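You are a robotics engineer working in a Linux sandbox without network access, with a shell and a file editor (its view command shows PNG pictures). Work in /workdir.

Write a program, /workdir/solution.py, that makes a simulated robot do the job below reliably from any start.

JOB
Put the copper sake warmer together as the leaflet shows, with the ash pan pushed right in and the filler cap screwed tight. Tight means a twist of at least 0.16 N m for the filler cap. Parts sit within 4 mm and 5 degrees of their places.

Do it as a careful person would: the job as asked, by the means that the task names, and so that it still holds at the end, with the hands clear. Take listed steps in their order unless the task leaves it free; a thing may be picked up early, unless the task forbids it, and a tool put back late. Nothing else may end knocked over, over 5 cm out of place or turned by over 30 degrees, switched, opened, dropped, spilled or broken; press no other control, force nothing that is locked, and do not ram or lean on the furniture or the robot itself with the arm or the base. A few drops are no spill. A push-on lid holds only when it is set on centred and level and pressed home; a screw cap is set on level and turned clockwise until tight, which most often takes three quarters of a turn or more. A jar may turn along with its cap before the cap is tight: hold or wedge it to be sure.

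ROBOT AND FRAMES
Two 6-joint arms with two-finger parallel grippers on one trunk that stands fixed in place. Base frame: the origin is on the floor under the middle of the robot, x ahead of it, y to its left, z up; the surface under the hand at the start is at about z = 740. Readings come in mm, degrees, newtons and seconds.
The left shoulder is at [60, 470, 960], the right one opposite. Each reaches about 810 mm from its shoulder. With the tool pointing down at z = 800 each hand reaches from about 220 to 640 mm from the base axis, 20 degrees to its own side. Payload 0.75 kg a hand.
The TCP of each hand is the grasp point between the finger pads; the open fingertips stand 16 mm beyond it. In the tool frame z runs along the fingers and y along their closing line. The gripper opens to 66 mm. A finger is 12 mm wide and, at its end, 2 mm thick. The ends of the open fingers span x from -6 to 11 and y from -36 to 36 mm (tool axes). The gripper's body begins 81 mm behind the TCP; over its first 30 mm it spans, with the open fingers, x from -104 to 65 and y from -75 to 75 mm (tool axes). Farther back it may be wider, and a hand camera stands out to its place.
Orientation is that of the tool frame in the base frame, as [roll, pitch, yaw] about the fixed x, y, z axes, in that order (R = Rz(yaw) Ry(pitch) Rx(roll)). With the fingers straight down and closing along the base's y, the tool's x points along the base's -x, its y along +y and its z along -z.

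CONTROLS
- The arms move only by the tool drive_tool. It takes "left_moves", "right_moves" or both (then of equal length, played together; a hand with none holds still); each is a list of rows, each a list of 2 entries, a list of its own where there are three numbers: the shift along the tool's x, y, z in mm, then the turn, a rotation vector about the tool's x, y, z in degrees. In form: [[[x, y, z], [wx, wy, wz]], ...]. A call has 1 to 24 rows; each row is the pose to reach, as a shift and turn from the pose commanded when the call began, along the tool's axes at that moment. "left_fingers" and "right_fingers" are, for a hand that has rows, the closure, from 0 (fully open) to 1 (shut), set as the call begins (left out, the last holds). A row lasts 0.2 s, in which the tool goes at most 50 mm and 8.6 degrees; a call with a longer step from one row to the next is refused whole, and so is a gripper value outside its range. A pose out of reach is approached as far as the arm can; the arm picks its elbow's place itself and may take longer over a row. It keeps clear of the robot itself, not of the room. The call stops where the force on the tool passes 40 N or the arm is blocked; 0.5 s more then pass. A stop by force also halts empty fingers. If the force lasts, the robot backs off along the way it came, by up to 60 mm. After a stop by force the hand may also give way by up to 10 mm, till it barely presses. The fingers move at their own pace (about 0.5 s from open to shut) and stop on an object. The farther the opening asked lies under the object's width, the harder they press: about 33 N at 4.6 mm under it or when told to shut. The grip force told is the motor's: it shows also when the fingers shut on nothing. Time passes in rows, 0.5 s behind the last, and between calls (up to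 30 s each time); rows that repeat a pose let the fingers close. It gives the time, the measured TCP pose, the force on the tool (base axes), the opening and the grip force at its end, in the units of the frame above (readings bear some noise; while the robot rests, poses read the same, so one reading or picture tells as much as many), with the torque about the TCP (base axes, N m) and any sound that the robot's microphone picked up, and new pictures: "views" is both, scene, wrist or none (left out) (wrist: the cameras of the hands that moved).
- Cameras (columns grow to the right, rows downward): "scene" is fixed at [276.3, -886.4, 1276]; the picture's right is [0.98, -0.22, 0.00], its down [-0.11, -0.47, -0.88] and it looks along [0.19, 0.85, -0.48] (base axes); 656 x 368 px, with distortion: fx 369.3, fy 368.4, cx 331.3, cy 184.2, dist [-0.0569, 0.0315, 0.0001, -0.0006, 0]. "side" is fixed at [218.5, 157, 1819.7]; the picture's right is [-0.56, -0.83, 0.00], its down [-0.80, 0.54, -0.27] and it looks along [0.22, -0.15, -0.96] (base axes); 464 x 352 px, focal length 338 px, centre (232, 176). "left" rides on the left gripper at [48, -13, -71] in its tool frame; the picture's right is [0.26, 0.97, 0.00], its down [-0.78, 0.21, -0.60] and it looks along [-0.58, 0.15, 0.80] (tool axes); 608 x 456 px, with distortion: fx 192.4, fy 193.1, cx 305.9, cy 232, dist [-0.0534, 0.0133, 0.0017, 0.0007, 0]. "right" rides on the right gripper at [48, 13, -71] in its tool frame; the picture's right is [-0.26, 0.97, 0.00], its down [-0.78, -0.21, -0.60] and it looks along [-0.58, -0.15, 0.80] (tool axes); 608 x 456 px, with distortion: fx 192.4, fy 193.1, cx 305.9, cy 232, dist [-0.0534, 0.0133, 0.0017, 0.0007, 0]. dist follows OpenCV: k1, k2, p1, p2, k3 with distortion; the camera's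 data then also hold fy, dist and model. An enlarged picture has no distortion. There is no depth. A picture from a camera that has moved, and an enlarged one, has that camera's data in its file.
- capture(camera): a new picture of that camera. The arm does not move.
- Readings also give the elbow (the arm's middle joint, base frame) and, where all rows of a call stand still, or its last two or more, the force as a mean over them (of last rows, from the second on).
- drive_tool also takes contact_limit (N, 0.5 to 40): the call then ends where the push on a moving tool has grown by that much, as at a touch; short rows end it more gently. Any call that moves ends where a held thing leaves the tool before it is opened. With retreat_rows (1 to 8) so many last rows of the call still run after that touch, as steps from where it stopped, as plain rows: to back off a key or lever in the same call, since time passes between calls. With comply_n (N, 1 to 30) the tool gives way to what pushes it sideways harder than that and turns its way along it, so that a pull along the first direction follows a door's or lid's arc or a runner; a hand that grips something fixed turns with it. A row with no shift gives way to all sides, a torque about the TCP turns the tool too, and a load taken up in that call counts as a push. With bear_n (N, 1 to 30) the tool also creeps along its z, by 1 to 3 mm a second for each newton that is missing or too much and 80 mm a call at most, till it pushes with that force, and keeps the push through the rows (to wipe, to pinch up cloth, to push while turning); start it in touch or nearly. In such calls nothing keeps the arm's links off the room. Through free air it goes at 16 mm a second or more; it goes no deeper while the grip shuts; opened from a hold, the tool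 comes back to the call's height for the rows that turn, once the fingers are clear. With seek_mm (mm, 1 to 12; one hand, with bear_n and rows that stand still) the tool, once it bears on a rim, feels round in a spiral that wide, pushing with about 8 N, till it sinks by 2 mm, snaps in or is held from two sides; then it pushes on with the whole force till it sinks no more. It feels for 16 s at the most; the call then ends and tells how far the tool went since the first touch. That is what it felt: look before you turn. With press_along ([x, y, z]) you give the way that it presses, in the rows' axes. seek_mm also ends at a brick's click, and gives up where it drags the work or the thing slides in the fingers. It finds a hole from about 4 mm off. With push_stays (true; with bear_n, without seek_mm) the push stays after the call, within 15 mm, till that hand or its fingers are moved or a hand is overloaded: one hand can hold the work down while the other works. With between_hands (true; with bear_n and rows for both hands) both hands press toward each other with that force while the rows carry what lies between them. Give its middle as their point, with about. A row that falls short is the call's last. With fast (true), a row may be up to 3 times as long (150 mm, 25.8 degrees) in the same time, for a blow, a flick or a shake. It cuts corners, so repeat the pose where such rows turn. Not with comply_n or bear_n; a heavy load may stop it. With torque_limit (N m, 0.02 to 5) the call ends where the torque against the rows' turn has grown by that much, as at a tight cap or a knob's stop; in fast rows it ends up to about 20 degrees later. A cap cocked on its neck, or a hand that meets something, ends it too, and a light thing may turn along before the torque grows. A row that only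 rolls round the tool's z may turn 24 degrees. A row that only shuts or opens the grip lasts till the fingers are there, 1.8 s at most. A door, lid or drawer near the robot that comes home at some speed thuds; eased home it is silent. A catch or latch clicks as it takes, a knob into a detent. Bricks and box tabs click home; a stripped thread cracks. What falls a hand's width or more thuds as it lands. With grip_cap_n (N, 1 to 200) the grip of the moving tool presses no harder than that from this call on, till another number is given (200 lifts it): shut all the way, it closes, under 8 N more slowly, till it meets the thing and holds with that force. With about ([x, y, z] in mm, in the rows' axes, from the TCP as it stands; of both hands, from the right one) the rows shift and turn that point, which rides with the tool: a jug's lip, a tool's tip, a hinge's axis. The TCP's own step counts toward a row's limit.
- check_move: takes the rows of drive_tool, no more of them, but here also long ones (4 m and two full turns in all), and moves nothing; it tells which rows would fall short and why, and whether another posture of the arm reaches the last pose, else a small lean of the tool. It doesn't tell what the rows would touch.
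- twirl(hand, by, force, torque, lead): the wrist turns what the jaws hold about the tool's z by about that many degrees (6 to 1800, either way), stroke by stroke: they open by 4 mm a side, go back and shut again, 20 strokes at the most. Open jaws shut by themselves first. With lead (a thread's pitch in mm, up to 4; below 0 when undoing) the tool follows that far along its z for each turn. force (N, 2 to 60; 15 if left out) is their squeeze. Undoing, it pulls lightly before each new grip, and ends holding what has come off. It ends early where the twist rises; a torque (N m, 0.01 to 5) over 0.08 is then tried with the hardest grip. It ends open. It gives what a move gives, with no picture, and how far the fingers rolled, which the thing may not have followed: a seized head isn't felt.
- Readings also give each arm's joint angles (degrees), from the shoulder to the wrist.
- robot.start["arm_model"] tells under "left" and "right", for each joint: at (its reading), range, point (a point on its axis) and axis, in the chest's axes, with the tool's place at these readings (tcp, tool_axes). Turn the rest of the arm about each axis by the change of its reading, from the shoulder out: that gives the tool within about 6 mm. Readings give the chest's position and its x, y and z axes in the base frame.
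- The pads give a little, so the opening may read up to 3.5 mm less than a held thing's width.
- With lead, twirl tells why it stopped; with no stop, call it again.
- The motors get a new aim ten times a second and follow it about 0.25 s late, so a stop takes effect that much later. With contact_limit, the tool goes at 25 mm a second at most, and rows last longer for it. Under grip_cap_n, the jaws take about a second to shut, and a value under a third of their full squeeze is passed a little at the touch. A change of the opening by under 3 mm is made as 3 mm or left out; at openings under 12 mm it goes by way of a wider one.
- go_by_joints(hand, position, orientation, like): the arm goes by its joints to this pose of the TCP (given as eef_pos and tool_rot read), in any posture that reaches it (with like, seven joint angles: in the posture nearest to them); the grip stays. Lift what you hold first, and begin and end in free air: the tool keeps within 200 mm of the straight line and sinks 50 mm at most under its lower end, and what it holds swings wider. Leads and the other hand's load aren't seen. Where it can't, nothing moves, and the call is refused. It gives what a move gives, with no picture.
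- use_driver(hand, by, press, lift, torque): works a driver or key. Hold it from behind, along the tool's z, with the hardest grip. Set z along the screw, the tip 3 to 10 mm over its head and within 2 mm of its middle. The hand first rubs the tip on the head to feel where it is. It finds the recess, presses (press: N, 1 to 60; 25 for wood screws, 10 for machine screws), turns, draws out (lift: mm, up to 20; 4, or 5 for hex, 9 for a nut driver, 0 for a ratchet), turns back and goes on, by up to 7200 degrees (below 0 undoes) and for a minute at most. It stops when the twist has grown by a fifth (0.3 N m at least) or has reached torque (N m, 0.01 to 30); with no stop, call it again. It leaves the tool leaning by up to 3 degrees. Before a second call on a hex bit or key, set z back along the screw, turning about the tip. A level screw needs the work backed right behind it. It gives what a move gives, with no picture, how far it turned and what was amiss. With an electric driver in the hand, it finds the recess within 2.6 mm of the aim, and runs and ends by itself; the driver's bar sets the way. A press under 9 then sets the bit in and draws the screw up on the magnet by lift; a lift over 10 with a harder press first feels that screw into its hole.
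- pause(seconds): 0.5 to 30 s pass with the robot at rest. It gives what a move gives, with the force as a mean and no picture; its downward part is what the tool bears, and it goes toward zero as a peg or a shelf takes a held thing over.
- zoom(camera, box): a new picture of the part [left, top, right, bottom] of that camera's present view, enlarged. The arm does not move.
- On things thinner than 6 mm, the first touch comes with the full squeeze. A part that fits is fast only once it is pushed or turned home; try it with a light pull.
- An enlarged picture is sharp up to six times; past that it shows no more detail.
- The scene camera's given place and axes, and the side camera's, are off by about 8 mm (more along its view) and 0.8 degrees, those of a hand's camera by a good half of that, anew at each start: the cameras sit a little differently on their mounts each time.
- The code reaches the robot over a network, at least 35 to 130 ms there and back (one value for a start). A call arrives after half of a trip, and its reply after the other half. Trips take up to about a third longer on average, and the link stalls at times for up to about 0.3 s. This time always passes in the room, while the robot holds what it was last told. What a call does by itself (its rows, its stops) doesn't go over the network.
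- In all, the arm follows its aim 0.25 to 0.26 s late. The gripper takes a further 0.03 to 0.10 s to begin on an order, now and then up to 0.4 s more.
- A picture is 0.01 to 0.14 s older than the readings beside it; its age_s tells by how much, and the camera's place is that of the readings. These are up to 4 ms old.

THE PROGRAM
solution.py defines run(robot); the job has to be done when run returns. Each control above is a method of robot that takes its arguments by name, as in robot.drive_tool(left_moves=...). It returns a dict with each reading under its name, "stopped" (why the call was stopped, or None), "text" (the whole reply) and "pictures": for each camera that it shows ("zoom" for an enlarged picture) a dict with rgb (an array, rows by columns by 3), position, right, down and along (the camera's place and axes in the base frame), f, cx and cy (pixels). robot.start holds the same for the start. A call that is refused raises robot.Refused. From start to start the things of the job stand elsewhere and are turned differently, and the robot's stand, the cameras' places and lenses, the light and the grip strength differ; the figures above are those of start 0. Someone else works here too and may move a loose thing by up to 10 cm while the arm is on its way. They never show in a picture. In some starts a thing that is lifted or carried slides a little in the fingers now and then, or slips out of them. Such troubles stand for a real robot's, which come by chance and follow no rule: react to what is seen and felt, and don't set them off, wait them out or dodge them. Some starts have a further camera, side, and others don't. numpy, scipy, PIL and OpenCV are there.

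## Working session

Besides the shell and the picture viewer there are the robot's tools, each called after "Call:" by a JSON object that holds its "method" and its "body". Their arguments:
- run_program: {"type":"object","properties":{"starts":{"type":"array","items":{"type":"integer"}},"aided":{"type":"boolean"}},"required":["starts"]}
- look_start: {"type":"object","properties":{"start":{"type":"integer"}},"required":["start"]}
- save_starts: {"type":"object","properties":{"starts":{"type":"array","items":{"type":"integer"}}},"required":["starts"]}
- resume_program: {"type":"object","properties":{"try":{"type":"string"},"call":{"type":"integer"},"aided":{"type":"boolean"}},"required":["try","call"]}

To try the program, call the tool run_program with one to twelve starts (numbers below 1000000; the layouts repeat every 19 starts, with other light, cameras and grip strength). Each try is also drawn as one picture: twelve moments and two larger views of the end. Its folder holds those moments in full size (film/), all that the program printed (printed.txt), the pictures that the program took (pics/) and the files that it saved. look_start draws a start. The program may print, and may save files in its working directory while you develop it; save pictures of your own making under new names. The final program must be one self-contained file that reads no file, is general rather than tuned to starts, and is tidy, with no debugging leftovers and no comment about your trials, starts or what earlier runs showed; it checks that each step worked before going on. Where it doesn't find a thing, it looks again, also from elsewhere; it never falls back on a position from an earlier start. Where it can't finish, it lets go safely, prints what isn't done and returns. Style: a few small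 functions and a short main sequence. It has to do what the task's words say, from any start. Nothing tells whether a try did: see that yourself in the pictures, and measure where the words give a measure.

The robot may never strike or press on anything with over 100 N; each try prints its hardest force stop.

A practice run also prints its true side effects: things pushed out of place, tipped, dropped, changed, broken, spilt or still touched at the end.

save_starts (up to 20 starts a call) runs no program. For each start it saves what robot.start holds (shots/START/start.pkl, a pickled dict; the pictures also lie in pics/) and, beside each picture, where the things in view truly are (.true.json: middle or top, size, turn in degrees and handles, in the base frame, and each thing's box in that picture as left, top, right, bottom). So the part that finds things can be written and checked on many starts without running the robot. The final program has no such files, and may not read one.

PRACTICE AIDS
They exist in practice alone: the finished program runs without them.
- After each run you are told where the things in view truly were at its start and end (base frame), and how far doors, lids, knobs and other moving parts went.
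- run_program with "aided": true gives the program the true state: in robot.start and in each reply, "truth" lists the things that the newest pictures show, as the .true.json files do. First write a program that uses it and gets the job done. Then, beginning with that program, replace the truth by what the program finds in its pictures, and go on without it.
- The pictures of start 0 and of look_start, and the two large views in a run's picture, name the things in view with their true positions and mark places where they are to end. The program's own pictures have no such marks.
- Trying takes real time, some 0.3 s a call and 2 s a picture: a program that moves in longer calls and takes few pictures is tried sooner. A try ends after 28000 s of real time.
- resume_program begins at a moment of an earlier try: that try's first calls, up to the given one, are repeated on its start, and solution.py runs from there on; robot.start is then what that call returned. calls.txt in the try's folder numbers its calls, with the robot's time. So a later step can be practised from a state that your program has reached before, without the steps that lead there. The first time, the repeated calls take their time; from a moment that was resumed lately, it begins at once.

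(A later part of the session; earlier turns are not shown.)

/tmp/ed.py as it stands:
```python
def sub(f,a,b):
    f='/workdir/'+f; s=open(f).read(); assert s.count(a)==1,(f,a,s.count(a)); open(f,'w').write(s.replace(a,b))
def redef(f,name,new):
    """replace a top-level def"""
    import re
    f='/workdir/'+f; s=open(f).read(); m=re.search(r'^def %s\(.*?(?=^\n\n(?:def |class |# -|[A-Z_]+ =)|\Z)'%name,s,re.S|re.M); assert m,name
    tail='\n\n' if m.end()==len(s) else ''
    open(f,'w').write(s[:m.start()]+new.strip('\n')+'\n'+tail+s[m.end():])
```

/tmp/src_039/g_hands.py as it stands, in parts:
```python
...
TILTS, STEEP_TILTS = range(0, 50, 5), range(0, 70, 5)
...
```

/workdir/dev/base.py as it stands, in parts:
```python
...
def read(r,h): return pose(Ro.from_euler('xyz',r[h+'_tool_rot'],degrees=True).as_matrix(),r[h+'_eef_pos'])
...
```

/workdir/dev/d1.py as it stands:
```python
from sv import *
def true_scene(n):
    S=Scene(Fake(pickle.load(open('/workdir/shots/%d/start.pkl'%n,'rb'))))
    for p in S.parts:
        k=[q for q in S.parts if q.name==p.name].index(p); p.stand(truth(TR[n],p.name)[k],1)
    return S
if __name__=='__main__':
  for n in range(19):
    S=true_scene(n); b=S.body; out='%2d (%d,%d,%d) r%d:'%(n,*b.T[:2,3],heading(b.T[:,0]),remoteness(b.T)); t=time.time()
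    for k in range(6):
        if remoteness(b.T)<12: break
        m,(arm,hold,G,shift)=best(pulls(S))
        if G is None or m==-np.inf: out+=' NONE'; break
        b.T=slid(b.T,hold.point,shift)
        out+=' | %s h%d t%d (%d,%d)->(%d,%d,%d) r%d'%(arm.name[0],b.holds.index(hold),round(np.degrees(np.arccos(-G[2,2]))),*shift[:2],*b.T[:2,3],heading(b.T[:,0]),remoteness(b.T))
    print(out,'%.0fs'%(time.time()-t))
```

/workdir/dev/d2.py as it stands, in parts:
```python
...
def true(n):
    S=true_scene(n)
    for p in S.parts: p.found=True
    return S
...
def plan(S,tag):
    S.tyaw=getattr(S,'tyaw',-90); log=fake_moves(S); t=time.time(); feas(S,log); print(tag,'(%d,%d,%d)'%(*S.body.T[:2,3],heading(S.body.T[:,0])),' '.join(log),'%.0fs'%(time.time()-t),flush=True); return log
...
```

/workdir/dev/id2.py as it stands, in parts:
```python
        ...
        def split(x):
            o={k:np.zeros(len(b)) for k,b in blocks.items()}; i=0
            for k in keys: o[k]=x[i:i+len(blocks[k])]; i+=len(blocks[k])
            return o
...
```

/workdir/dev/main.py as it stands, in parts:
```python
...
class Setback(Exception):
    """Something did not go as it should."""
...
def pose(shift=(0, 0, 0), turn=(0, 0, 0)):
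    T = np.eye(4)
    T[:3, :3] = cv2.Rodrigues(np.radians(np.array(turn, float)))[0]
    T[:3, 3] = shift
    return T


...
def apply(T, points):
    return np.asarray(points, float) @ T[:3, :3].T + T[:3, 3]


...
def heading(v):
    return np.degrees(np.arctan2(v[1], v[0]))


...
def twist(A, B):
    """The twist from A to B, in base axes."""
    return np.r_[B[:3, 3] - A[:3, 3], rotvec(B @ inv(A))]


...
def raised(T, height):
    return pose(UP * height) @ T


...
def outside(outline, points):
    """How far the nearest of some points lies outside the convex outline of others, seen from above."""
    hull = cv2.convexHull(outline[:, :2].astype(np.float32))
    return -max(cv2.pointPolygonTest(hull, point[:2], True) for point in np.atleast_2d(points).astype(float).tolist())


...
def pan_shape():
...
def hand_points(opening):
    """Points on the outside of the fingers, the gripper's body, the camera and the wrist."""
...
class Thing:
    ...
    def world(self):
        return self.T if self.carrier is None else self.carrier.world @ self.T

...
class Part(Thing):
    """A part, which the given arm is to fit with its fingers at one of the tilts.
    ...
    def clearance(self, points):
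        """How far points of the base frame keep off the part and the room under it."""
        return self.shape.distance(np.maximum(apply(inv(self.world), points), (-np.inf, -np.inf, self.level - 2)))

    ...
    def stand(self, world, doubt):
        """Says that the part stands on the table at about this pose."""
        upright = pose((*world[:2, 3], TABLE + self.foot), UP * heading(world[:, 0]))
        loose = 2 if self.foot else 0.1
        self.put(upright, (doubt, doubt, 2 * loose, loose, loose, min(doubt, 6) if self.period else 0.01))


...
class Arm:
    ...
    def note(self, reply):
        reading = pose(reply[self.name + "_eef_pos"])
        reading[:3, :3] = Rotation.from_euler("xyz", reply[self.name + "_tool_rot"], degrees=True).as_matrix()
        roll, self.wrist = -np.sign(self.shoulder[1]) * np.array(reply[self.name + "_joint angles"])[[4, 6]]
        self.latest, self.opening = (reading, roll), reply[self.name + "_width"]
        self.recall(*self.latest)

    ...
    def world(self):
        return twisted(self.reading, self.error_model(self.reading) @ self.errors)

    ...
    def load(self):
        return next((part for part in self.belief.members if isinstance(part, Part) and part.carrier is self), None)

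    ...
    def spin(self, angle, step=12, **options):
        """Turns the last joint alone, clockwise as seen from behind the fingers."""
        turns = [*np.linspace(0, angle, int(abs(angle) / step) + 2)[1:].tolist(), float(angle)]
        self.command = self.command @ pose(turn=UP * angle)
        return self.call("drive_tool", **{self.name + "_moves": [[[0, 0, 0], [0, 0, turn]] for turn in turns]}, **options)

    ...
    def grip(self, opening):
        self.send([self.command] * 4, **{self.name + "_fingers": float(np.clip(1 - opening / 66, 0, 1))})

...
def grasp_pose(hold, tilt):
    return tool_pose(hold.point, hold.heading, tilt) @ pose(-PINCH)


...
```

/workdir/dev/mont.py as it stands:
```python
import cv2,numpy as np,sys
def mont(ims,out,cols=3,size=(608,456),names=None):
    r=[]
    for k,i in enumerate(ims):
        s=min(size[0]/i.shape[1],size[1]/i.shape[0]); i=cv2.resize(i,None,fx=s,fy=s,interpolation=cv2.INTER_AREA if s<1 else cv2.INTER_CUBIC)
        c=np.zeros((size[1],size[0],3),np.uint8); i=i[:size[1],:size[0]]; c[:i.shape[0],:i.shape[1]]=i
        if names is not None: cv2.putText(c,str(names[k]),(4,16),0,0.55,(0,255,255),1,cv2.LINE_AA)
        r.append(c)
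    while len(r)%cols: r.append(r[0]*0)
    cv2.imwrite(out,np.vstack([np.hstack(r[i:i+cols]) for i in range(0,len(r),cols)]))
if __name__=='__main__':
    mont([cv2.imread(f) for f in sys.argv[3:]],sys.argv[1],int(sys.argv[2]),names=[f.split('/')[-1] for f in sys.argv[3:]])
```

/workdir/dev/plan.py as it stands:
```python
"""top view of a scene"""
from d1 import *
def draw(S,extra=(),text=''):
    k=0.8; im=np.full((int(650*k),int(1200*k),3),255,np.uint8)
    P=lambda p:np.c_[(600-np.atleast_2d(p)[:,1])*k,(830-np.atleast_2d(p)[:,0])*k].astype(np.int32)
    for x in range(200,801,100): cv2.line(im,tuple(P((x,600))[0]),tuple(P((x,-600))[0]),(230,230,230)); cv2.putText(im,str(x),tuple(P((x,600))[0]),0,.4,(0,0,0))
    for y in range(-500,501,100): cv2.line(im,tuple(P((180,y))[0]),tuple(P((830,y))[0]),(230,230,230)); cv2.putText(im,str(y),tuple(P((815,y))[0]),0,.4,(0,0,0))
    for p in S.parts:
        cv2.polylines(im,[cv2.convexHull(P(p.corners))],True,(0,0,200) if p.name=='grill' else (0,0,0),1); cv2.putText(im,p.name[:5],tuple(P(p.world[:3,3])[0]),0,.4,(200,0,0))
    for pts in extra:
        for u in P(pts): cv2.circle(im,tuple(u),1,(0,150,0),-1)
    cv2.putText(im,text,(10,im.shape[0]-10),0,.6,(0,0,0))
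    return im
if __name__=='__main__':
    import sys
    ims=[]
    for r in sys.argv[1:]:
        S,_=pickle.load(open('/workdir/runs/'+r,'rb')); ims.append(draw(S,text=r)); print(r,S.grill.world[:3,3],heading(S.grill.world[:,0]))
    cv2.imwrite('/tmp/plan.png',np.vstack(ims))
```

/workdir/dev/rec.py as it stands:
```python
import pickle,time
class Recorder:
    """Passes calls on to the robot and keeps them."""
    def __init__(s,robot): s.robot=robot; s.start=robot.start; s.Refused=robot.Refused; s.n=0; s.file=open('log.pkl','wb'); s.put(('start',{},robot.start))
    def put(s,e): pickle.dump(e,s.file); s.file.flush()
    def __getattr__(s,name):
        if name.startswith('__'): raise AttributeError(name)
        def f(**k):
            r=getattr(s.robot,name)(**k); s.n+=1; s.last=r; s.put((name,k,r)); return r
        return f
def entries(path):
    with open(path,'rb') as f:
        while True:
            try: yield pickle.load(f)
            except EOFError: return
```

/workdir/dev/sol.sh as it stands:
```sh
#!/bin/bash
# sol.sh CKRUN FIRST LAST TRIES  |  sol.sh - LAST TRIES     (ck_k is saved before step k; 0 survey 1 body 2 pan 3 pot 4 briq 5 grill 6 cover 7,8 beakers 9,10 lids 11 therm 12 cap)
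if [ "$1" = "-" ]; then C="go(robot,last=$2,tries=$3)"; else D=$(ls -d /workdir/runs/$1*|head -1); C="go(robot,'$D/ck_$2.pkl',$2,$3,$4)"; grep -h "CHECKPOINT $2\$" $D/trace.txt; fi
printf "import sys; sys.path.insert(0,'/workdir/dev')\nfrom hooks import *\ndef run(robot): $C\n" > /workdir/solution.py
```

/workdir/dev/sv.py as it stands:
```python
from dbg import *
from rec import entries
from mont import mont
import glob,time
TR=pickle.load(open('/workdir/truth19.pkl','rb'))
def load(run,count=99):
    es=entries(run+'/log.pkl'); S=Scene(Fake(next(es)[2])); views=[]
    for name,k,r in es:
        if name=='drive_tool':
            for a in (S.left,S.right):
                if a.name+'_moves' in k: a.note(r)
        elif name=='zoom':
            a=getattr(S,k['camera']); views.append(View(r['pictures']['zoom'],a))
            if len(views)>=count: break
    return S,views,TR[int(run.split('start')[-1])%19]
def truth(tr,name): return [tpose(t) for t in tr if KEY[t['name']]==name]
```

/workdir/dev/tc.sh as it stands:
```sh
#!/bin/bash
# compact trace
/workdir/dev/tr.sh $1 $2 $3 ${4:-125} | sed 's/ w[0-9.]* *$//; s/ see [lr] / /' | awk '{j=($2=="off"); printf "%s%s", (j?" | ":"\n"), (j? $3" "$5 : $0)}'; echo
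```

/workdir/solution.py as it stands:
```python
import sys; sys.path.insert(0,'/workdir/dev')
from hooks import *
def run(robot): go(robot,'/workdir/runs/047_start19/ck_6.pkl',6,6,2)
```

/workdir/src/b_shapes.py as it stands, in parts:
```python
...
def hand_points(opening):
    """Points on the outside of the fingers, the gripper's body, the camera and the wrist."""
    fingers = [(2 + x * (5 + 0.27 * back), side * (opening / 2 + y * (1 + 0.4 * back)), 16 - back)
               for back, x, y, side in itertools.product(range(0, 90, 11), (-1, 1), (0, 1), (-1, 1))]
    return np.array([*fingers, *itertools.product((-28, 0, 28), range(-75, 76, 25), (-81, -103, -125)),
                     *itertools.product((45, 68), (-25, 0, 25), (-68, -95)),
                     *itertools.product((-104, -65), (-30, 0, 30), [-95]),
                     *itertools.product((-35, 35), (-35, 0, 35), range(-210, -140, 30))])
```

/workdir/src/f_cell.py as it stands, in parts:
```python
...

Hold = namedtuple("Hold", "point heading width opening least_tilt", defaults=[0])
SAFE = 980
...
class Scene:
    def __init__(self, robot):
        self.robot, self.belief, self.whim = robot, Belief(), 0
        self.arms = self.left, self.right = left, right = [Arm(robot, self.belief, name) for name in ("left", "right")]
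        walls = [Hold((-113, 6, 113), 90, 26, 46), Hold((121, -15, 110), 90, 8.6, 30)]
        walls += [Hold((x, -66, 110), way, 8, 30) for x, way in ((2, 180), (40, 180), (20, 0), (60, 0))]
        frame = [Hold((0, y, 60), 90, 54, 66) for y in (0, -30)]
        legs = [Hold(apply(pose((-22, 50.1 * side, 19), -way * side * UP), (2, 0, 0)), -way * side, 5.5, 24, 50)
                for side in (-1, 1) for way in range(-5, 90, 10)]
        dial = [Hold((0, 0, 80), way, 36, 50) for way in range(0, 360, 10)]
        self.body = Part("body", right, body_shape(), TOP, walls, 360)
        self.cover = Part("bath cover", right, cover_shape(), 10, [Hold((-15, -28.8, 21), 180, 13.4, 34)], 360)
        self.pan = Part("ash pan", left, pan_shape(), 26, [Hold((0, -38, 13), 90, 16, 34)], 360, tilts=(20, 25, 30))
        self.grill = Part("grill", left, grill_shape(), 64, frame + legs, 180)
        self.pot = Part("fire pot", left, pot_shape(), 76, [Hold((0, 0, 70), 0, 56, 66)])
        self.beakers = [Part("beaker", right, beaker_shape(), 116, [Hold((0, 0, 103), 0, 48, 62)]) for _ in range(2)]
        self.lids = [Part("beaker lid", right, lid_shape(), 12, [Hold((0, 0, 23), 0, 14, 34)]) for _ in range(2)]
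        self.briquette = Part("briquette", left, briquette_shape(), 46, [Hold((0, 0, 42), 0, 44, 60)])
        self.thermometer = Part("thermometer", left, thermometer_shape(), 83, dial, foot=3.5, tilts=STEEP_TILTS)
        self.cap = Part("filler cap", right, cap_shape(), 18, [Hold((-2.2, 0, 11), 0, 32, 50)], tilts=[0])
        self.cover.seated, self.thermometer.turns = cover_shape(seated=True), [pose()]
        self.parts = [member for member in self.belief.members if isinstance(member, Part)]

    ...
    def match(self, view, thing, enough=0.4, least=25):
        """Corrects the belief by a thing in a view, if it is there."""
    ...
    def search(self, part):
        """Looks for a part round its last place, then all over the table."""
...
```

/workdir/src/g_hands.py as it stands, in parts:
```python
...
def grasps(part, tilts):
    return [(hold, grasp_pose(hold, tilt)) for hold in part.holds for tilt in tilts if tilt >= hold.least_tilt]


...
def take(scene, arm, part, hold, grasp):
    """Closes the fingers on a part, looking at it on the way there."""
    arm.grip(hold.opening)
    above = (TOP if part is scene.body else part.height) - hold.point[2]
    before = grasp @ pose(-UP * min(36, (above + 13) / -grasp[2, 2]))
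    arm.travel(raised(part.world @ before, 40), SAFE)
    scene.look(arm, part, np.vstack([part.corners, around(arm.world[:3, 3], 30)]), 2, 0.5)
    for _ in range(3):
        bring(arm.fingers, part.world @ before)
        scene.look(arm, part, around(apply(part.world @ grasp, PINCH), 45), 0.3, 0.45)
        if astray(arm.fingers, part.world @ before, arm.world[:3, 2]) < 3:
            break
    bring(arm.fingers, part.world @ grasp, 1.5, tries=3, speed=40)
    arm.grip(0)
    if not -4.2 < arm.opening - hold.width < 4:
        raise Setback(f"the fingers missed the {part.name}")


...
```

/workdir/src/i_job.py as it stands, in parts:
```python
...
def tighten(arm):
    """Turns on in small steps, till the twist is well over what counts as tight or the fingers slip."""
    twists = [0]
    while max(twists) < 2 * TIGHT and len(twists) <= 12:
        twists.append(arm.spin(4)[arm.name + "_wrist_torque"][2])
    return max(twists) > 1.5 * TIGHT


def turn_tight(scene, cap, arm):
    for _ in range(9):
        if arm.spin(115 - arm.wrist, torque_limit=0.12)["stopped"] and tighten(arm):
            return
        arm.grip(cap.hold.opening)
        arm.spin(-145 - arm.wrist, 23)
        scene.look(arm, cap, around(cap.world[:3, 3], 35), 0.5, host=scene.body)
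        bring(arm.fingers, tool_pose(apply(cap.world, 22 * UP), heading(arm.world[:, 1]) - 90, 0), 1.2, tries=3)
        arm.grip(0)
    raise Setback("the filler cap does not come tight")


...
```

```bash
cd /workdir/dev && cat > _e.py <<'EOF'
from ed import *
sub('src/f_cell.py','"point heading width opening least_tilt", defaults=[0])','"point heading width opening tilts", defaults=[STEEP_TILTS])')
sub('src/f_cell.py','5.5, 24, 50)','5.5, 24, range(50, 70))')
sub('src/f_cell.py','''        self.pan = Part("ash pan", left, pan_shape(), 26, [Hold((0, -38, 13), 90, 16, 34)], 360, tilts=(20, 25, 30))''','''        self.pan = Part("ash pan", left, pan_shape(), 26, handle, 360, tilts=(20, 25, 30))''')
sub('src/f_cell.py','''        frame = [''','''        handle = [Hold((0, y, 13), 90, 16, 34, tilts) for y, tilts in ((-44, range(15)), (-38, range(15, 70)))]
        frame = [''')
sub('src/g_hands.py','if tilt >= hold.least_tilt]','if tilt in hold.tilts]')
EOF
python3 _e.py; cd ..; grep -n "screw_on" runs/047_start19/trace.txt; dev/tc.sh 047_start19 835 905 130
```

```text
1507:#844 screw_on
1583:#895 screw_on

#835 body 0.75 n59 [0.1 0.3 0 0 0 -0]
#835 thermometer 0.87 n185 [0 0 0 0 0 0]
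#835 bath cover 0.68 n87 [-0.1 -0.1 0 -0.1 0 -0] | 3.0 2.0
#836 mv l [-2 -1 0] miss [-0.4 1 -1.3 0.2 0.1 0.1] F [2 -1 -5]
#837 body 0.77 n58 [0.1 0.1 0 0 0 -0]
#837 thermometer 0.86 n185 [0 0 0 0 0 0]
#837 bath cover 0.69 n71 [0 -0.1 -0.1 -0.1 0 -0] | 1.1 0.9
#838 mv l [0 -1 -5] miss [-1.1 1.1 0.5 0.2 0.1 0.1] F [4 -7 3] w34.2 f3 
#839 body 0.78 n56 [0.2 0.4 -0.3 0 0 -0.1]
#839 thermometer 0.84 n167 [0.3 0.4 0.1 0.4 -0.3 0]
#839 bath cover 0.65 n55 [-0.5 -0.3 -0.3 -0.1 -0.1 0.1] | 1.4 -3.7
#840 mv l [0 0 -68] miss [0.1 -0.5 2.1 0 0 -0.2] F [1 -2 10] w34.2 f1 
#840 leave thermometer bath cover
#841 mv l [0 0 0] miss [-0.2 0.1 0.1 0.1 0 -0] F [-9 15 1]
#842 grip 50 -> 50.2
#843 mv l [-11 12 41] miss [0.8 -0.1 0.1 -0.1 -0.1 -0] F [10 -14 -3]
#844 body 0.88 n139 [-0.5 -0.1 1 -0.1 0.1 -0.1]
#844 bath cover 0.66 n73 [0.2 0.2 -1.1 0 -0.1 -0]
#844 thermometer 0.75 n117 [-0.1 1 -0.1 0.3 0.2 0] | 0.8 -0.0
#844 LEFT thermometer [-0.1 0.8 0 0.2 0.2 0]
#844 DONE the thermometer
#844 CHECKPOINT 12
#844 screw_on
#845 mv l [0 0 50] miss [-0.8 -0.3 0.1 -0.1 0.1 -0.2] F [2 -2 -6]
#846 mv l [-42 261 35] miss [-1.8 1.1 2.5 -0.7 0 -0.1] F [8 -8 1]
#847 mv l [-40 260 32] miss [0.1 -1.2 -1.5 -0.9 0.1 0] F [-6 0 -6]
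#847 take right filler cap tilt0 hd0
#848 grip 50 -> 50.2
#849 mv r [26 295 -68] miss [2.7 0 -4.1 -0.8 0.2 0.2] F [-6 -8 -3]
#850 mv r [-3 0 -155] miss [-0.7 -0.8 0.6 -0.4 0.1 -0.2] F [1 0 4]
#851 filler cap 0.71 n133 [0 0.3 -0.2 0 0 -0]
#852 mv r [2 2 -41] miss [0 1 0.4 0.4 -0.1 0] F [-1 0 4]
#853 filler cap 0.73 n133 [-0.2 -0.4 0 0 0.1 -0]
#854 mv r [0 -1 -19] miss [8.3 6.9 10.6 1.6 -1.6 -0.6] F [-4 -6 17]
#855 mv r [-8 -7 -11] miss [8.1 6 10.9 1.3 -1.5 -0.5] F [-2 -4 26]
#856 mv r [-8 -6 -11] miss [8.4 6 10.6 1.4 -1.6 -0.4] F [2 0 39]
#857 grip 0 -> 30.1
#858 mv r [0 0 60] miss [-1.2 -0.3 -3.4 0 0.3 -0.2] F [1 1 -9]
#859 filler cap 0.86 n125 [0.3 4.3 0.7 1.5 0.2 -0]
#859 carry filler cap
#860 mv r [0 0 134] miss [-1 -0.7 0.7 -0.1 0.1 0] F [1 1 -6]
#861 mv r [74 28 -1] miss [1 0 -1.2 0 0.1 0.2] F [-10 -9 -3]
#862 mv r [-1 0 -26] miss [-1 -0.3 -1 -0.2 0.1 -0.2] F [0 0 4]
#862 line_up filler cap body
#863 body 0.84 n21 [-0.4 0.3 -0.1 0 0 -0.1]
#863 filler cap 0.83 n98 [-0.1 0 0.2 0.1 0.1 0] | 2.0 24.4
#864 mv r [1 1 -15] miss [0.2 0.2 0.3 -0.1 0.2 -0.1] F [1 0 4]
#865 body 0.94 n16 [-0.1 0.1 0 0 0 -0.1]
#865 filler cap 0.83 n124 [-0.1 0 0.1 0.1 0 0] | 0.6 10.2
#866 mv r [0 1 -6] miss [0.1 -0.1 -1.5 0.1 0 -0] F [2 2 4]
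#867 body 0.85 n20 [0.1 0.1 -0.4 0 0 -0]
#867 filler cap 0.83 n125 [0 0 0.1 0 0 0] | 0.2 2.9
#868 mv r [0 0 -7] miss [-0.9 -0.3 -1.6 0 -0.1 0.1] F [-5 -4 2] w29.8 f3 
#869 body 0.68 n22 [1.5 -1.3 -2 0 0 -0]
#869 filler cap 0.73 n125 [0 0.1 0.3 0.1 -2.1 -0] | 0.9 -3.1
#870 mv r [0 1 8] miss [0.6 0 0.3 0.1 -0.1 0] F [-9 -8 -1]
#870 line_up filler cap body
#871 body hidden
#871 filler cap 0.78 n124 [0.6 0.1 0.1 0.2 -1.8 -0] | 1.6 5.5
#872 mv r [-1 1 -3] miss [-0.3 0.6 0 0 -0.1 0.2] F [-9 -9 -2]
#873 body hidden
#873 filler cap 0.83 n124 [0.2 0 -0.1 0 -0.4 -0] | 0.2 2.3
#874 mv r [1 0 -6] miss [1.1 1 -0.8 0.2 -0.1 0.1] F [-8 -8 0] w29.8 f3 
#875 body hidden
#875 filler cap 0.87 n123 [-0.1 -0.1 -0.3 -0.1 0.3 -0] | 1.1 -5.0
#876 mv r [-1 -1 -4] miss [1.2 0.9 3.4 0.1 -0.2 -0] F [7 6 14] w29.8 f2 
#877 spin 121 j6 69.1 M -0.11 z 900.6 w29.4 stopped in row 8 (right hand): the torque grew by 
#878 spin 4 j6 71.4 M 0.11 z 900.5
#879 spin 4 j6 75.4 M 0.15 z 900.3
#880 spin 4 j6 78.9 M 0.23 z 900.4
#881 spin 4 j6 82.9 M 0.26 z 900.4
#882 spin 4 j6 86.8 M 0.21 z 900.3
#883 spin 4 j6 90.5 M 0.26 z 900.3
#884 spin 4 j6 94.6 M 0.28 z 900.3
#885 spin 4 j6 98.1 M 0.31 z 900.3
#886 spin 4 j6 102.2 M 0.36 z 900.5
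#887 grip 50 -> 50.2
#888 spin -104 j6 0.7 M -0.09 z 902.0
#888 leave filler cap body
#889 mv r [0 0 0] miss [0 0.1 0 0 0 0.4] F [1 2 1]
#890 grip 50 -> 50.6
#891 mv r [1 2 45] miss [0.5 0 -2.4 0 0.1 0.3] F [2 2 -6]
#892 body 0.91 n74 [0 0.4 -0.2 0.1 0 0.1]
#892 filler cap 0.78 n132 [-0.1 0.7 4 0.5 0.3 -0] | 0.7 4.0
#892 LEFT filler cap [-0.1 0.7 4 0.5 0.3 -0]
#892 SETBACK the filler cap does not sit in its place
#892 recover
#893 mv r [0 0 0] miss [0.1 0.5 0.5 -0.1 0 0.1] F [7 5 -3]
#894 grip 66 -> 65.9
#895 mv r [1 2 45] miss [-0.4 -0.5 -0.4 0 0.1 0.1] F [3 2 -5]
#895 screw_on
#895 take right filler cap tilt0 hd0
#896 grip 50 -> 49.9
#897 mv r [-11 -3 -13] miss [-1.2 0.2 0.2 -0.1 0.1 0.4] F [12 11 2]
#898 mv r [1 0 -28] miss [0 0.8 0.1 0.1 -0.1 0.1] F [0 1 4]
#899 filler cap 0.74 n133 [-0.2 0 0.4 -0.1 0.2 -0]
#900 mv r [0 0 -40] miss [0.5 -0.1 0.3 0.1 0 0.1] F [1 0 4]
#901 filler cap 0.80 n133 [-0.4 -0.2 -0.3 -0.2 0 0]
#902 mv r [-1 0 -20] miss [0.9 -0.4 -0.4 -0.1 0.2 0] F [1 1 4]
#903 grip 0 -> 31.0
#904 spin 122 j6 114.7 M 0.03 z 890.4
#905 grip 50 -> 50.2
```

```bash
cd /workdir/dev && cat > /tmp/c1.py <<'EOF'
import sys; sys.path.insert(0,'/workdir/dev')
from plan import *
S,_=pickle.load(open('/workdir/runs/047_start19/ck_12.pkl','rb'))
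G=pose(S.cap.world[:3,3])@grasp_pose(S.cap.holds[0],0)
print(S.cap.world[:3,3],heading(S.cap.world[:,0]))
from rec import entries
es=list(entries('/workdir/runs/047_start19/log.pkl'))
for n in (852,854,855,856):
    r=es[n][2]; print(n,es[n][0],r.get('right_eef_pos'),r.get('right_tool_rot'),r.get('right_joint angles'),r.get('right_elbow'))
S.right.note(es[852][2]); W=S.right.world; print(W.round(2))
W=raised(W,-19); pts=apply(W,hand_points(50))
for p in S.parts:
    c=p.clearance(pts); print(p.name,c.min().round(1),hand_points(50)[c.argmin()])
cv2.imwrite('/tmp/plan.png',draw(S,[pts]))
EOF
python3 /tmp/c1.py; ls /workdir/runs/047_start19/film | tail -5; python3 mont.py /tmp/m.png 2 /tmp/plan.png ../runs/047_start19/ov/851.jpg ../runs/047_start19/ov/853.jpg ../runs/047_start19/ov/859.jpg
```

```text
[ 322.84 -176.16  740.  ] 14.668972975163221
852 drive_tool [324.8, -176.2, 781.1] [178.6, -0.5, -166.4] [47.2, 27.1, 0.0, 109.9, 2.2, 42.7, 32.0] [189.0, -330.8, 1200.0]
854 drive_tool [333.2, -171.0, 772.4] [177.8, 1.3, -167.1] [47.1, 28.6, 0.0, 109.4, 1.7, 39.7, 32.8] [194.0, -325.9, 1194.9]
855 drive_tool [332.9, -171.8, 772.7] [178.1, 1.1, -167.0] [47.0, 28.7, 0.0, 109.2, 1.6, 40.2, 32.8] [194.0, -325.9, 1194.9]
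856 drive_tool [333.3, -171.9, 772.4] [178.0, 1.2, -166.9] [47.0, 28.7, 0.0, 109.3, 1.5, 40.0, 32.7] [194.0, -325.9, 1194.9]
[[  -0.97   -0.25   -0.01  323.7 ]
 [  -0.25    0.97    0.01 -174.38]
 [   0.      0.01   -1.    781.02]
 [   0.      0.      0.      1.  ]]
body -1.3 [-65.   0. -95.]
bath cover 9.5 [-104.   30.  -95.]
ash pan 160.5 [-104.   30.  -95.]
grill 174.5 [-104.   30.  -95.]
fire pot 171.6 [-104.   30.  -95.]
beaker 90.1 [-104.   30.  -95.]
beaker 26.4 [-104.   30.  -95.]
beaker lid 89.4 [-104.   30.  -95.]
beaker lid 26.0 [-104.   30.  -95.]
briquette 178.7 [-104.   30.  -95.]
thermometer 41.0 [-104.   30.  -95.]
filler cap 8.0 [ -3. -25.  16.]
07_562s.png
08_730s.png
09_900s.png
10_1054s.png
11_1172s.png
```

View /tmp/m.png

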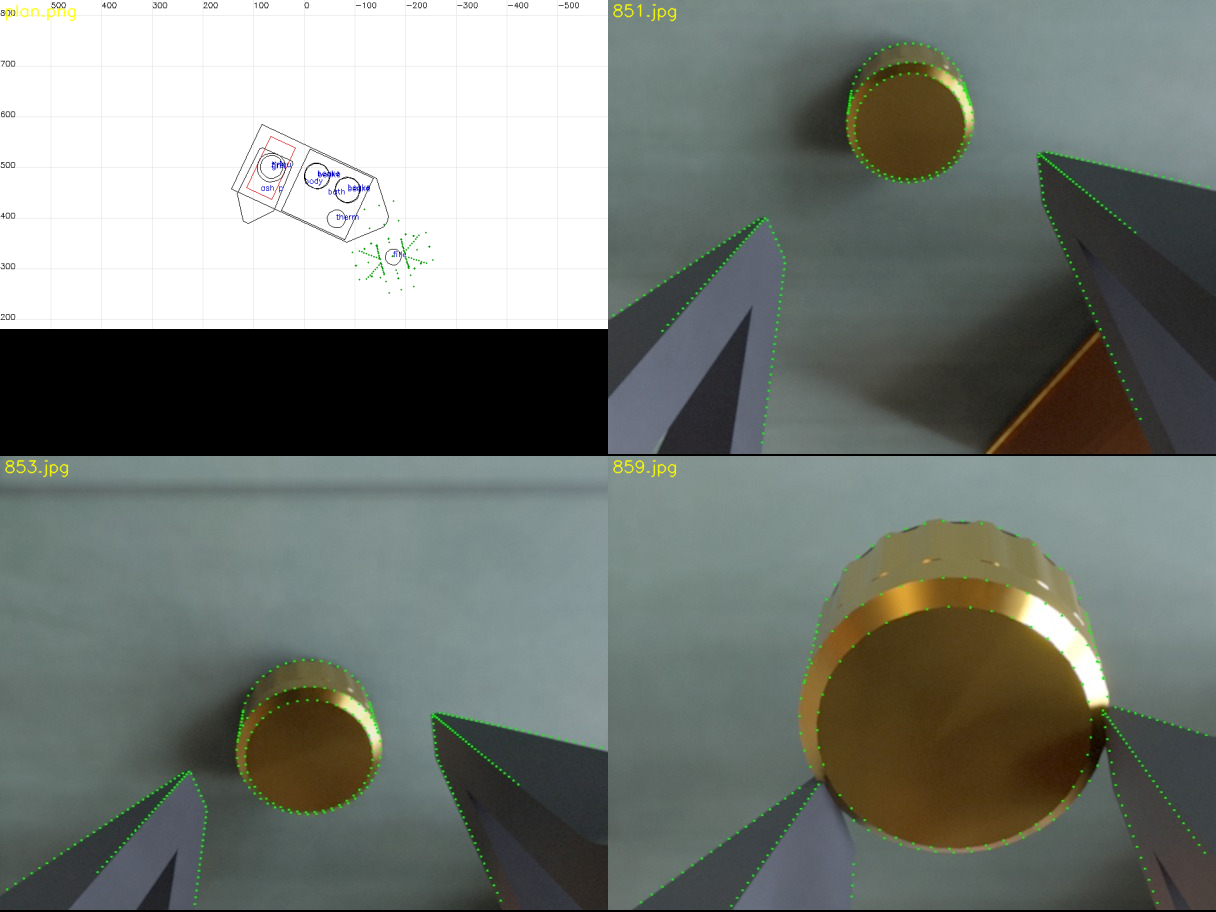

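```bash
cd /workdir && cat > /tmp/s1.py <<'EOF'
import glob,re,numpy as np
rows=[]
for f in sorted(glob.glob('/workdir/runs/04[0-9]*/trace.txt')):
    L=open(f).read().split('\n'); name=None
    for i,l in enumerate(L):
        m=re.match(r'#\d+ take (\w+) (.*) tilt',l)
        if m: name=m.group(2); miss=None
        m=re.search(r'mv . .*miss \[([^\]]*)\]',l)
        if m: miss=np.array(m.group(1).split(),float)
        if name and 'grip 0 ->' in l and miss is not None:
            rows.append((np.linalg.norm(miss[:3]),name,f.split('/')[-2],l.split()[0],miss,l.split()[-1][:4])); name=None
rows.sort(key=lambda r:-r[0]); print(len(rows),np.percentile([r[0] for r in rows],[50,90,95]))
for r in rows[:14]: print('%.1f'%r[0],*r[1:])
EOF
python3 /tmp/s1.py
```

```text
265 [1.34907376 2.59708316 3.44882587]
14.8 filler cap 047_start19 #857 [ 8.4  6.  10.6  1.4 -1.6 -0.4] 30.1
5.7 ash pan 047_start17 #38 [ 3.4 -2.6  3.7 -0.7 -0.9 -0.1] 15.3
5.6 ash pan 044_start17 #38 [ 3.3 -2.6  3.7 -0.6 -0.7 -0.1] 15.3
5.5 ash pan 047_start16 #157 [-2.1  0.  -5.1 -0.1  0.4 -0.5] 15.4
5.1 ash pan 044_start16 #141 [ 4.3 -0.6  2.7 -0.5 -0.8  0.5] 15.4
4.7 grill 047_start19 #58 [ 1.5 -0.7  4.4 -0.1 -0.3 -0.3] 53.4
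4.6 ash pan 042_start12 #38 [ 2.5 -2.7  2.8 -0.1 -0.3  0.3] 15.5
4.6 ash pan 047_start21 #52 [ 3.4 -2.   2.4 -0.3 -0.8 -0.3] 15.3
4.4 ash pan 047_start18 #38 [ 2.  -2.6  2.9 -0.3 -0.4 -0.5] 15.4
4.0 ash pan 042_start13 #38 [ 3.   0.   2.6 -0.4 -0.6  0.1] 15.4
3.8 body 047_start22 #210 [ 1.8 -0.   3.4  0.   0.   0. ] 0.0
3.6 ash pan 044_start18 #38 [ 1.4 -2.   2.6 -0.4 -0.5  0. ] 15.4
3.5 filler cap 044_start19 #125 [ 0.9  1.4  3.1  0.3 -0.1 -0.1] 31.0
3.5 ash pan 047_start22 #36 [ 0.1 -0.2  3.5 -0.1 -0.2 -0.1] 15.4
```

```bash
cd /workdir/dev && cat > _e.py <<'EOF'
from ed import *
sub('src/b_shapes.py','''    return np.array([*fingers, *itertools.product((-28, 0, 28), range(-75, 76, 25), (-81, -103, -125)),
                     *itertools.product((45, 68), (-25, 0, 25), (-68, -95)),
                     *itertools.product((-104, -65), (-30, 0, 30), [-95]),''','''    return np.array([*fingers, *itertools.product((-30, -10, 10, 30), range(-77, 78, 22), (-79, -103, -125)),
                     *itertools.product((48, 68), (-25, 0, 25), (-68, -95)),
                     *itertools.product(range(-106, -40, 15), range(-30, 31, 15), [-92]),''')
sub('src/g_hands.py','''tries=3, speed=40)
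    arm.grip(0)''','''tries=3, speed=40)
    if norm(twist(arm.fingers.world, part.world @ grasp)[:3]) > 6:
        raise Setback(f"the hand does not get to the {part.name}")
    arm.grip(0)''')
sub('src/i_job.py','''    for _ in range(9):
        if arm.spin(115 - arm.wrist, torque_limit=0.12)["stopped"] and tighten(arm):''','''    """The first stroke is never forced: a cap that binds there is cocked, and settles when it is let go."""
    for stroke in range(9):
        if arm.spin(115 - arm.wrist, torque_limit=0.12)["stopped"] and stroke and tighten(arm):''')
EOF
python3 _e.py; (python3 d2.py 0 1 2 3 4 5 6 7 8 9 > /tmp/d2a.txt & python3 d2.py 10 11 12 13 14 15 16 17 18 > /tmp/d2b.txt; wait); cat /tmp/d2a.txt /tmp/d2b.txt | sed 's/\/t/\//g'
```

```text
0 (464,11,-107) las5(6) lgr15(3) rbe10(2) rbe15(1) rfi25(9) R3 as:10/25 fi:4/20 br:3/15 gr:1/15 ba:4/15 be:4/30 be:2/20 be:5/25 be:2/15 th:7/35 fi:7/0 12s
1 (473,25,-119) las5(6) rbe10(2) rfi15(7) R1 as:10/25 fi:4/20 br:3/15 gr:7/35 ba:4/15 be:4/30 be:2/20 be:5/30 be:2/15 th:6/25 fi:5/0 7s
2 (465,5,-109) las5(6) rbe5(2) rbe10(1) lbr10(1) rfi15(7) lgr50(8) R3 as:10/25 fi:4/20 br:4/15 gr:2/15 ba:5/15 be:4/30 be:2/20 be:5/25 be:2/15 th:7/35 fi:7/0 14s
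3 (470,24,-104) las0(6) lbe15(2) rbe15(1) rfi30(10) lgr50(11) L0 R1 rba15(2) L0 as:11/25 fi:4/15 br:3/15 gr:2/15 ba:3/15 be:4/35 be:2/25 be:5/30 be:2/15 th:8/30 fi:5/0 16s
4 (477,17,-119) las5(6) rbe15(1) rfi5(7) lgr50(8) R3 as:9/25 fi:5/20 br:4/20 gr:2/15 ba:5/15 be:4/30 be:2/20 be:5/30 be:2/15 th:6/30 fi:6/0 11s
5 (467,16,-115) las5(6) rbe15(0) rbe10(2) rbe5(2) rfi20(8) R1 as:9/25 fi:4/20 br:3/20 gr:5/20 ba:4/15 be:4/30 be:2/20 be:5/25 be:3/15 th:7/30 fi:5/0 10s
6 (475,29,-110) las5(6) rbe5(2) lbr10(1) rfi15(6) R3 as:10/25 fi:4/20 br:3/15 gr:5/35 ba:5/20 be:5/35 be:2/20 be:5/30 be:3/15 th:6/30 fi:6/0 9s
7 (468,7,-120) las0(6) rbe10(2) rbe15(1) rfi30(10) R1 lgr50(8) L0 as:10/25 fi:5/20 br:4/20 gr:2/15 ba:4/15 be:4/30 be:1/15 be:5/20 be:3/20 th:6/30 fi:5/0 14s
8 (453,7,-117) las15(5) lgr40(8) rfi10(6) R2 as:8/20 fi:5/20 br:3/15 gr:2/15 ba:4/15 be:3/25 be:1/15 be:3/20 be:2/15 th:6/30 ASIDE rfi15(9) fi:7/0 11s
9 (475,32,-108) las5(6) rbe10(2) rbe15(1) rfi20(9) R3 as:9/25 fi:4/15 br:3/15 ASIDE lgr50(9) gr:2/15 ba:5/20 be:6/35 be:2/25 be:5/30 be:2/15 th:7/30 fi:6/0 12s
10 (467,25,-106) rba15(3) las5(6) lbe15(2) rbe15(1) rfi25(8) L5 rba10(1) L0 as:9/25 fi:4/15 br:3/15 gr:4/15 ba:3/15 be:6/40 be:2/20 be:5/30 be:2/15 th:7/30 fi:5/0 12s
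11 (462,3,-114) las5(6) rbe15(1) rbe15(2) rfi15(7) R3 as:10/20 fi:4/20 br:4/20 ASIDE lgr50(10) gr:1/15 ba:4/15 be:4/30 be:1/15 be:4/20 be:2/15 th:7/30 fi:9/0 38s
12 (481,22,-119) las5(6) rbe10(1) rfi15(7) lgr50(8) R1 as:10/25 fi:5/20 br:4/20 gr:2/15 ba:5/20 be:4/35 be:2/20 be:5/30 be:2/15 th:6/30 fi:6/0 11s
13 (459,27,-104) las5(6) lbe15(2) rbe5(2) rfi35(10) L5 as:10/25 fi:4/15 br:3/15 ASIDE lgr50(8) gr:1/15 ba:4/15 be:4/30 be:3/35 be:5/25 be:3/15 th:7/30 fi:5/0 12s
14 (475,28,-111) las5(6) rbe10(2) rbe15(1) rfi15(7) R3 as:10/25 fi:4/20 br:3/15 gr:8/40 ba:5/20 be:5/30 be:3/30 be:5/30 be:2/15 th:6/30 fi:6/0 8s
15 (465,26,-115) las5(6) rbe15(1) rfi15(7) lgr50(9) R3 as:10/25 fi:4/20 br:3/15 gr:2/15 ba:5/15 be:5/40 be:2/20 be:5/25 be:2/15 th:6/25 fi:6/0 11s
16 (471,2,-116) las5(6) rbe15(1) rbe5(2) rfi15(7) lgr50(9) R1 as:10/25 fi:5/20 br:3/20 gr:2/15 ba:4/15 be:4/30 be:2/25 be:4/20 be:3/15 th:7/30 fi:7/0 12s
17 (475,28,-111) las5(6) rbe10(2) rbe15(1) rfi15(7) lgr50(8) R3 as:10/25 fi:4/20 br:3/15 gr:1/15 ba:5/15 be:5/35 be:2/20 be:5/30 be:2/15 th:6/30 fi:6/0 12s
18 (474,33,-107) las5(6) rbe10(2) rbe10(1) rfi15(6) R3 as:10/25 fi:4/15 br:4/20 gr:8/35 ba:5/20 be:5/35 be:2/25 be:5/30 be:3/15 th:7/30 fi:6/0 8s
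```

```bash
cd /workdir/dev && python3 - <<'EOF'
from d1 import *
import collections
D=collections.defaultdict(list)
for n in range(19):
    S=true_scene(n)
    for p in S.parts: D[p.name].append((*p.T[:2,3].round(),round(heading(p.T[:,0]))))
for k,v in D.items():
    v=np.array(v); print(k,'x',v[:,0].min(),v[:,0].max(),'y',v[:,1].min(),v[:,1].max(),'yaw',sorted(v[:,2].astype(int)) if k in('body','ash pan','grill','bath cover','thermometer') else '')
EOF
cat > d3.py <<'EOF'
"""planning on mixed layouts"""
from d2 import *
BASE=[true(n) for n in range(19)]
def mixed(seed):
    R=np.random.default_rng(seed); S=true(int(R.integers(19)))
    placed=[]
    for k in sorted(range(len(S.parts)),key=lambda k:(not S.parts[k].foot,-S.parts[k].radius)):
        p=S.parts[k]
        for _ in range(300):
            T=BASE[R.integers(19)].parts[k].T
            if not p.foot: T=pose((*R.normal(0,10,2),0))@T@pose(turn=UP*R.normal(0,4 if k==0 else 10))
            p.stand(T,1)
            if all(min(outside(q.corners,p.corners),outside(p.corners,q.corners))>15 for q in placed): break
        else: return None
        placed.append(p)
    S.tyaw=R.uniform(-180,180) if 0 else -90
    return S
if __name__=='__main__':
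    for s in range(int(sys.argv[1]),int(sys.argv[2])):
        S=mixed(s)
        if S: plan(S,s)
EOF
nohup python3 d3.py 0 90 > /tmp/d3.txt 2>&1 &
cd /workdir; dev/sol.sh - 99 5
```

```text
body x 565.0 658.0 y -135.0 91.0 yaw [np.int64(-102), np.int64(-99), np.int64(-97), np.int64(-96), np.int64(-95), np.int64(-94), np.int64(-92), np.int64(-89), np.int64(-88), np.int64(-86), np.int64(-85), np.int64(-84), np.int64(-82), np.int64(-78), np.int64(-77), np.int64(-77), np.int64(-71), np.int64(-67), np.int64(-67)]
bath cover x 380.0 504.0 y -460.0 -263.0 yaw [np.int64(-125), np.int64(-110), np.int64(-107), np.int64(-106), np.int64(-102), np.int64(-98), np.int64(-97), np.int64(-94), np.int64(-94), np.int64(-91), np.int64(-89), np.int64(-87), np.int64(-86), np.int64(-79), np.int64(-78), np.int64(-75), np.int64(-62), np.int64(-60), np.int64(-52)]
ash pan x 387.0 530.0 y 64.0 239.0 yaw [np.int64(-106), np.int64(-102), np.int64(-98), np.int64(-97), np.int64(-96), np.int64(-95), np.int64(-94), np.int64(-90), np.int64(-87), np.int64(-87), np.int64(-87), np.int64(-87), np.int64(-85), np.int64(-83), np.int64(-77), np.int64(-71), np.int64(-66), np.int64(-57), np.int64(-55)]
grill x 594.0 747.0 y 108.0 354.0 yaw [np.int64(-25), np.int64(-14), np.int64(-14), np.int64(-7), np.int64(-3), np.int64(2), np.int64(3), np.int64(4), np.int64(4), np.int64(5), np.int64(5), np.int64(5), np.int64(7), np.int64(10), np.int64(12), np.int64(18), np.int64(25), np.int64(28), np.int64(39)]
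fire pot x 515.0 557.0 y 179.0 448.0 yaw 
beaker x 529.0 716.0 y -512.0 -155.0 yaw 
beaker lid x 319.0 482.0 y -321.0 82.0 yaw 
briquette x 327.0 543.0 y 177.0 407.0 yaw 
thermometer x 629.0 629.0 y 254.0 454.0 yaw [np.int64(-90), np.int64(-90), np.int64(-90), np.int64(-90), np.int64(-90), np.int64(-90), np.int64(-90), np.int64(-90), np.int64(-90), np.int64(-90), np.int64(-90), np.int64(-90), np.int64(-90), np.int64(-90), np.int64(-90), np.int64(-90), np.int64(-90), np.int64(-90), np.int64(-90)]
filler cap x 388.0 483.0 y -84.0 102.0 yaw 
```

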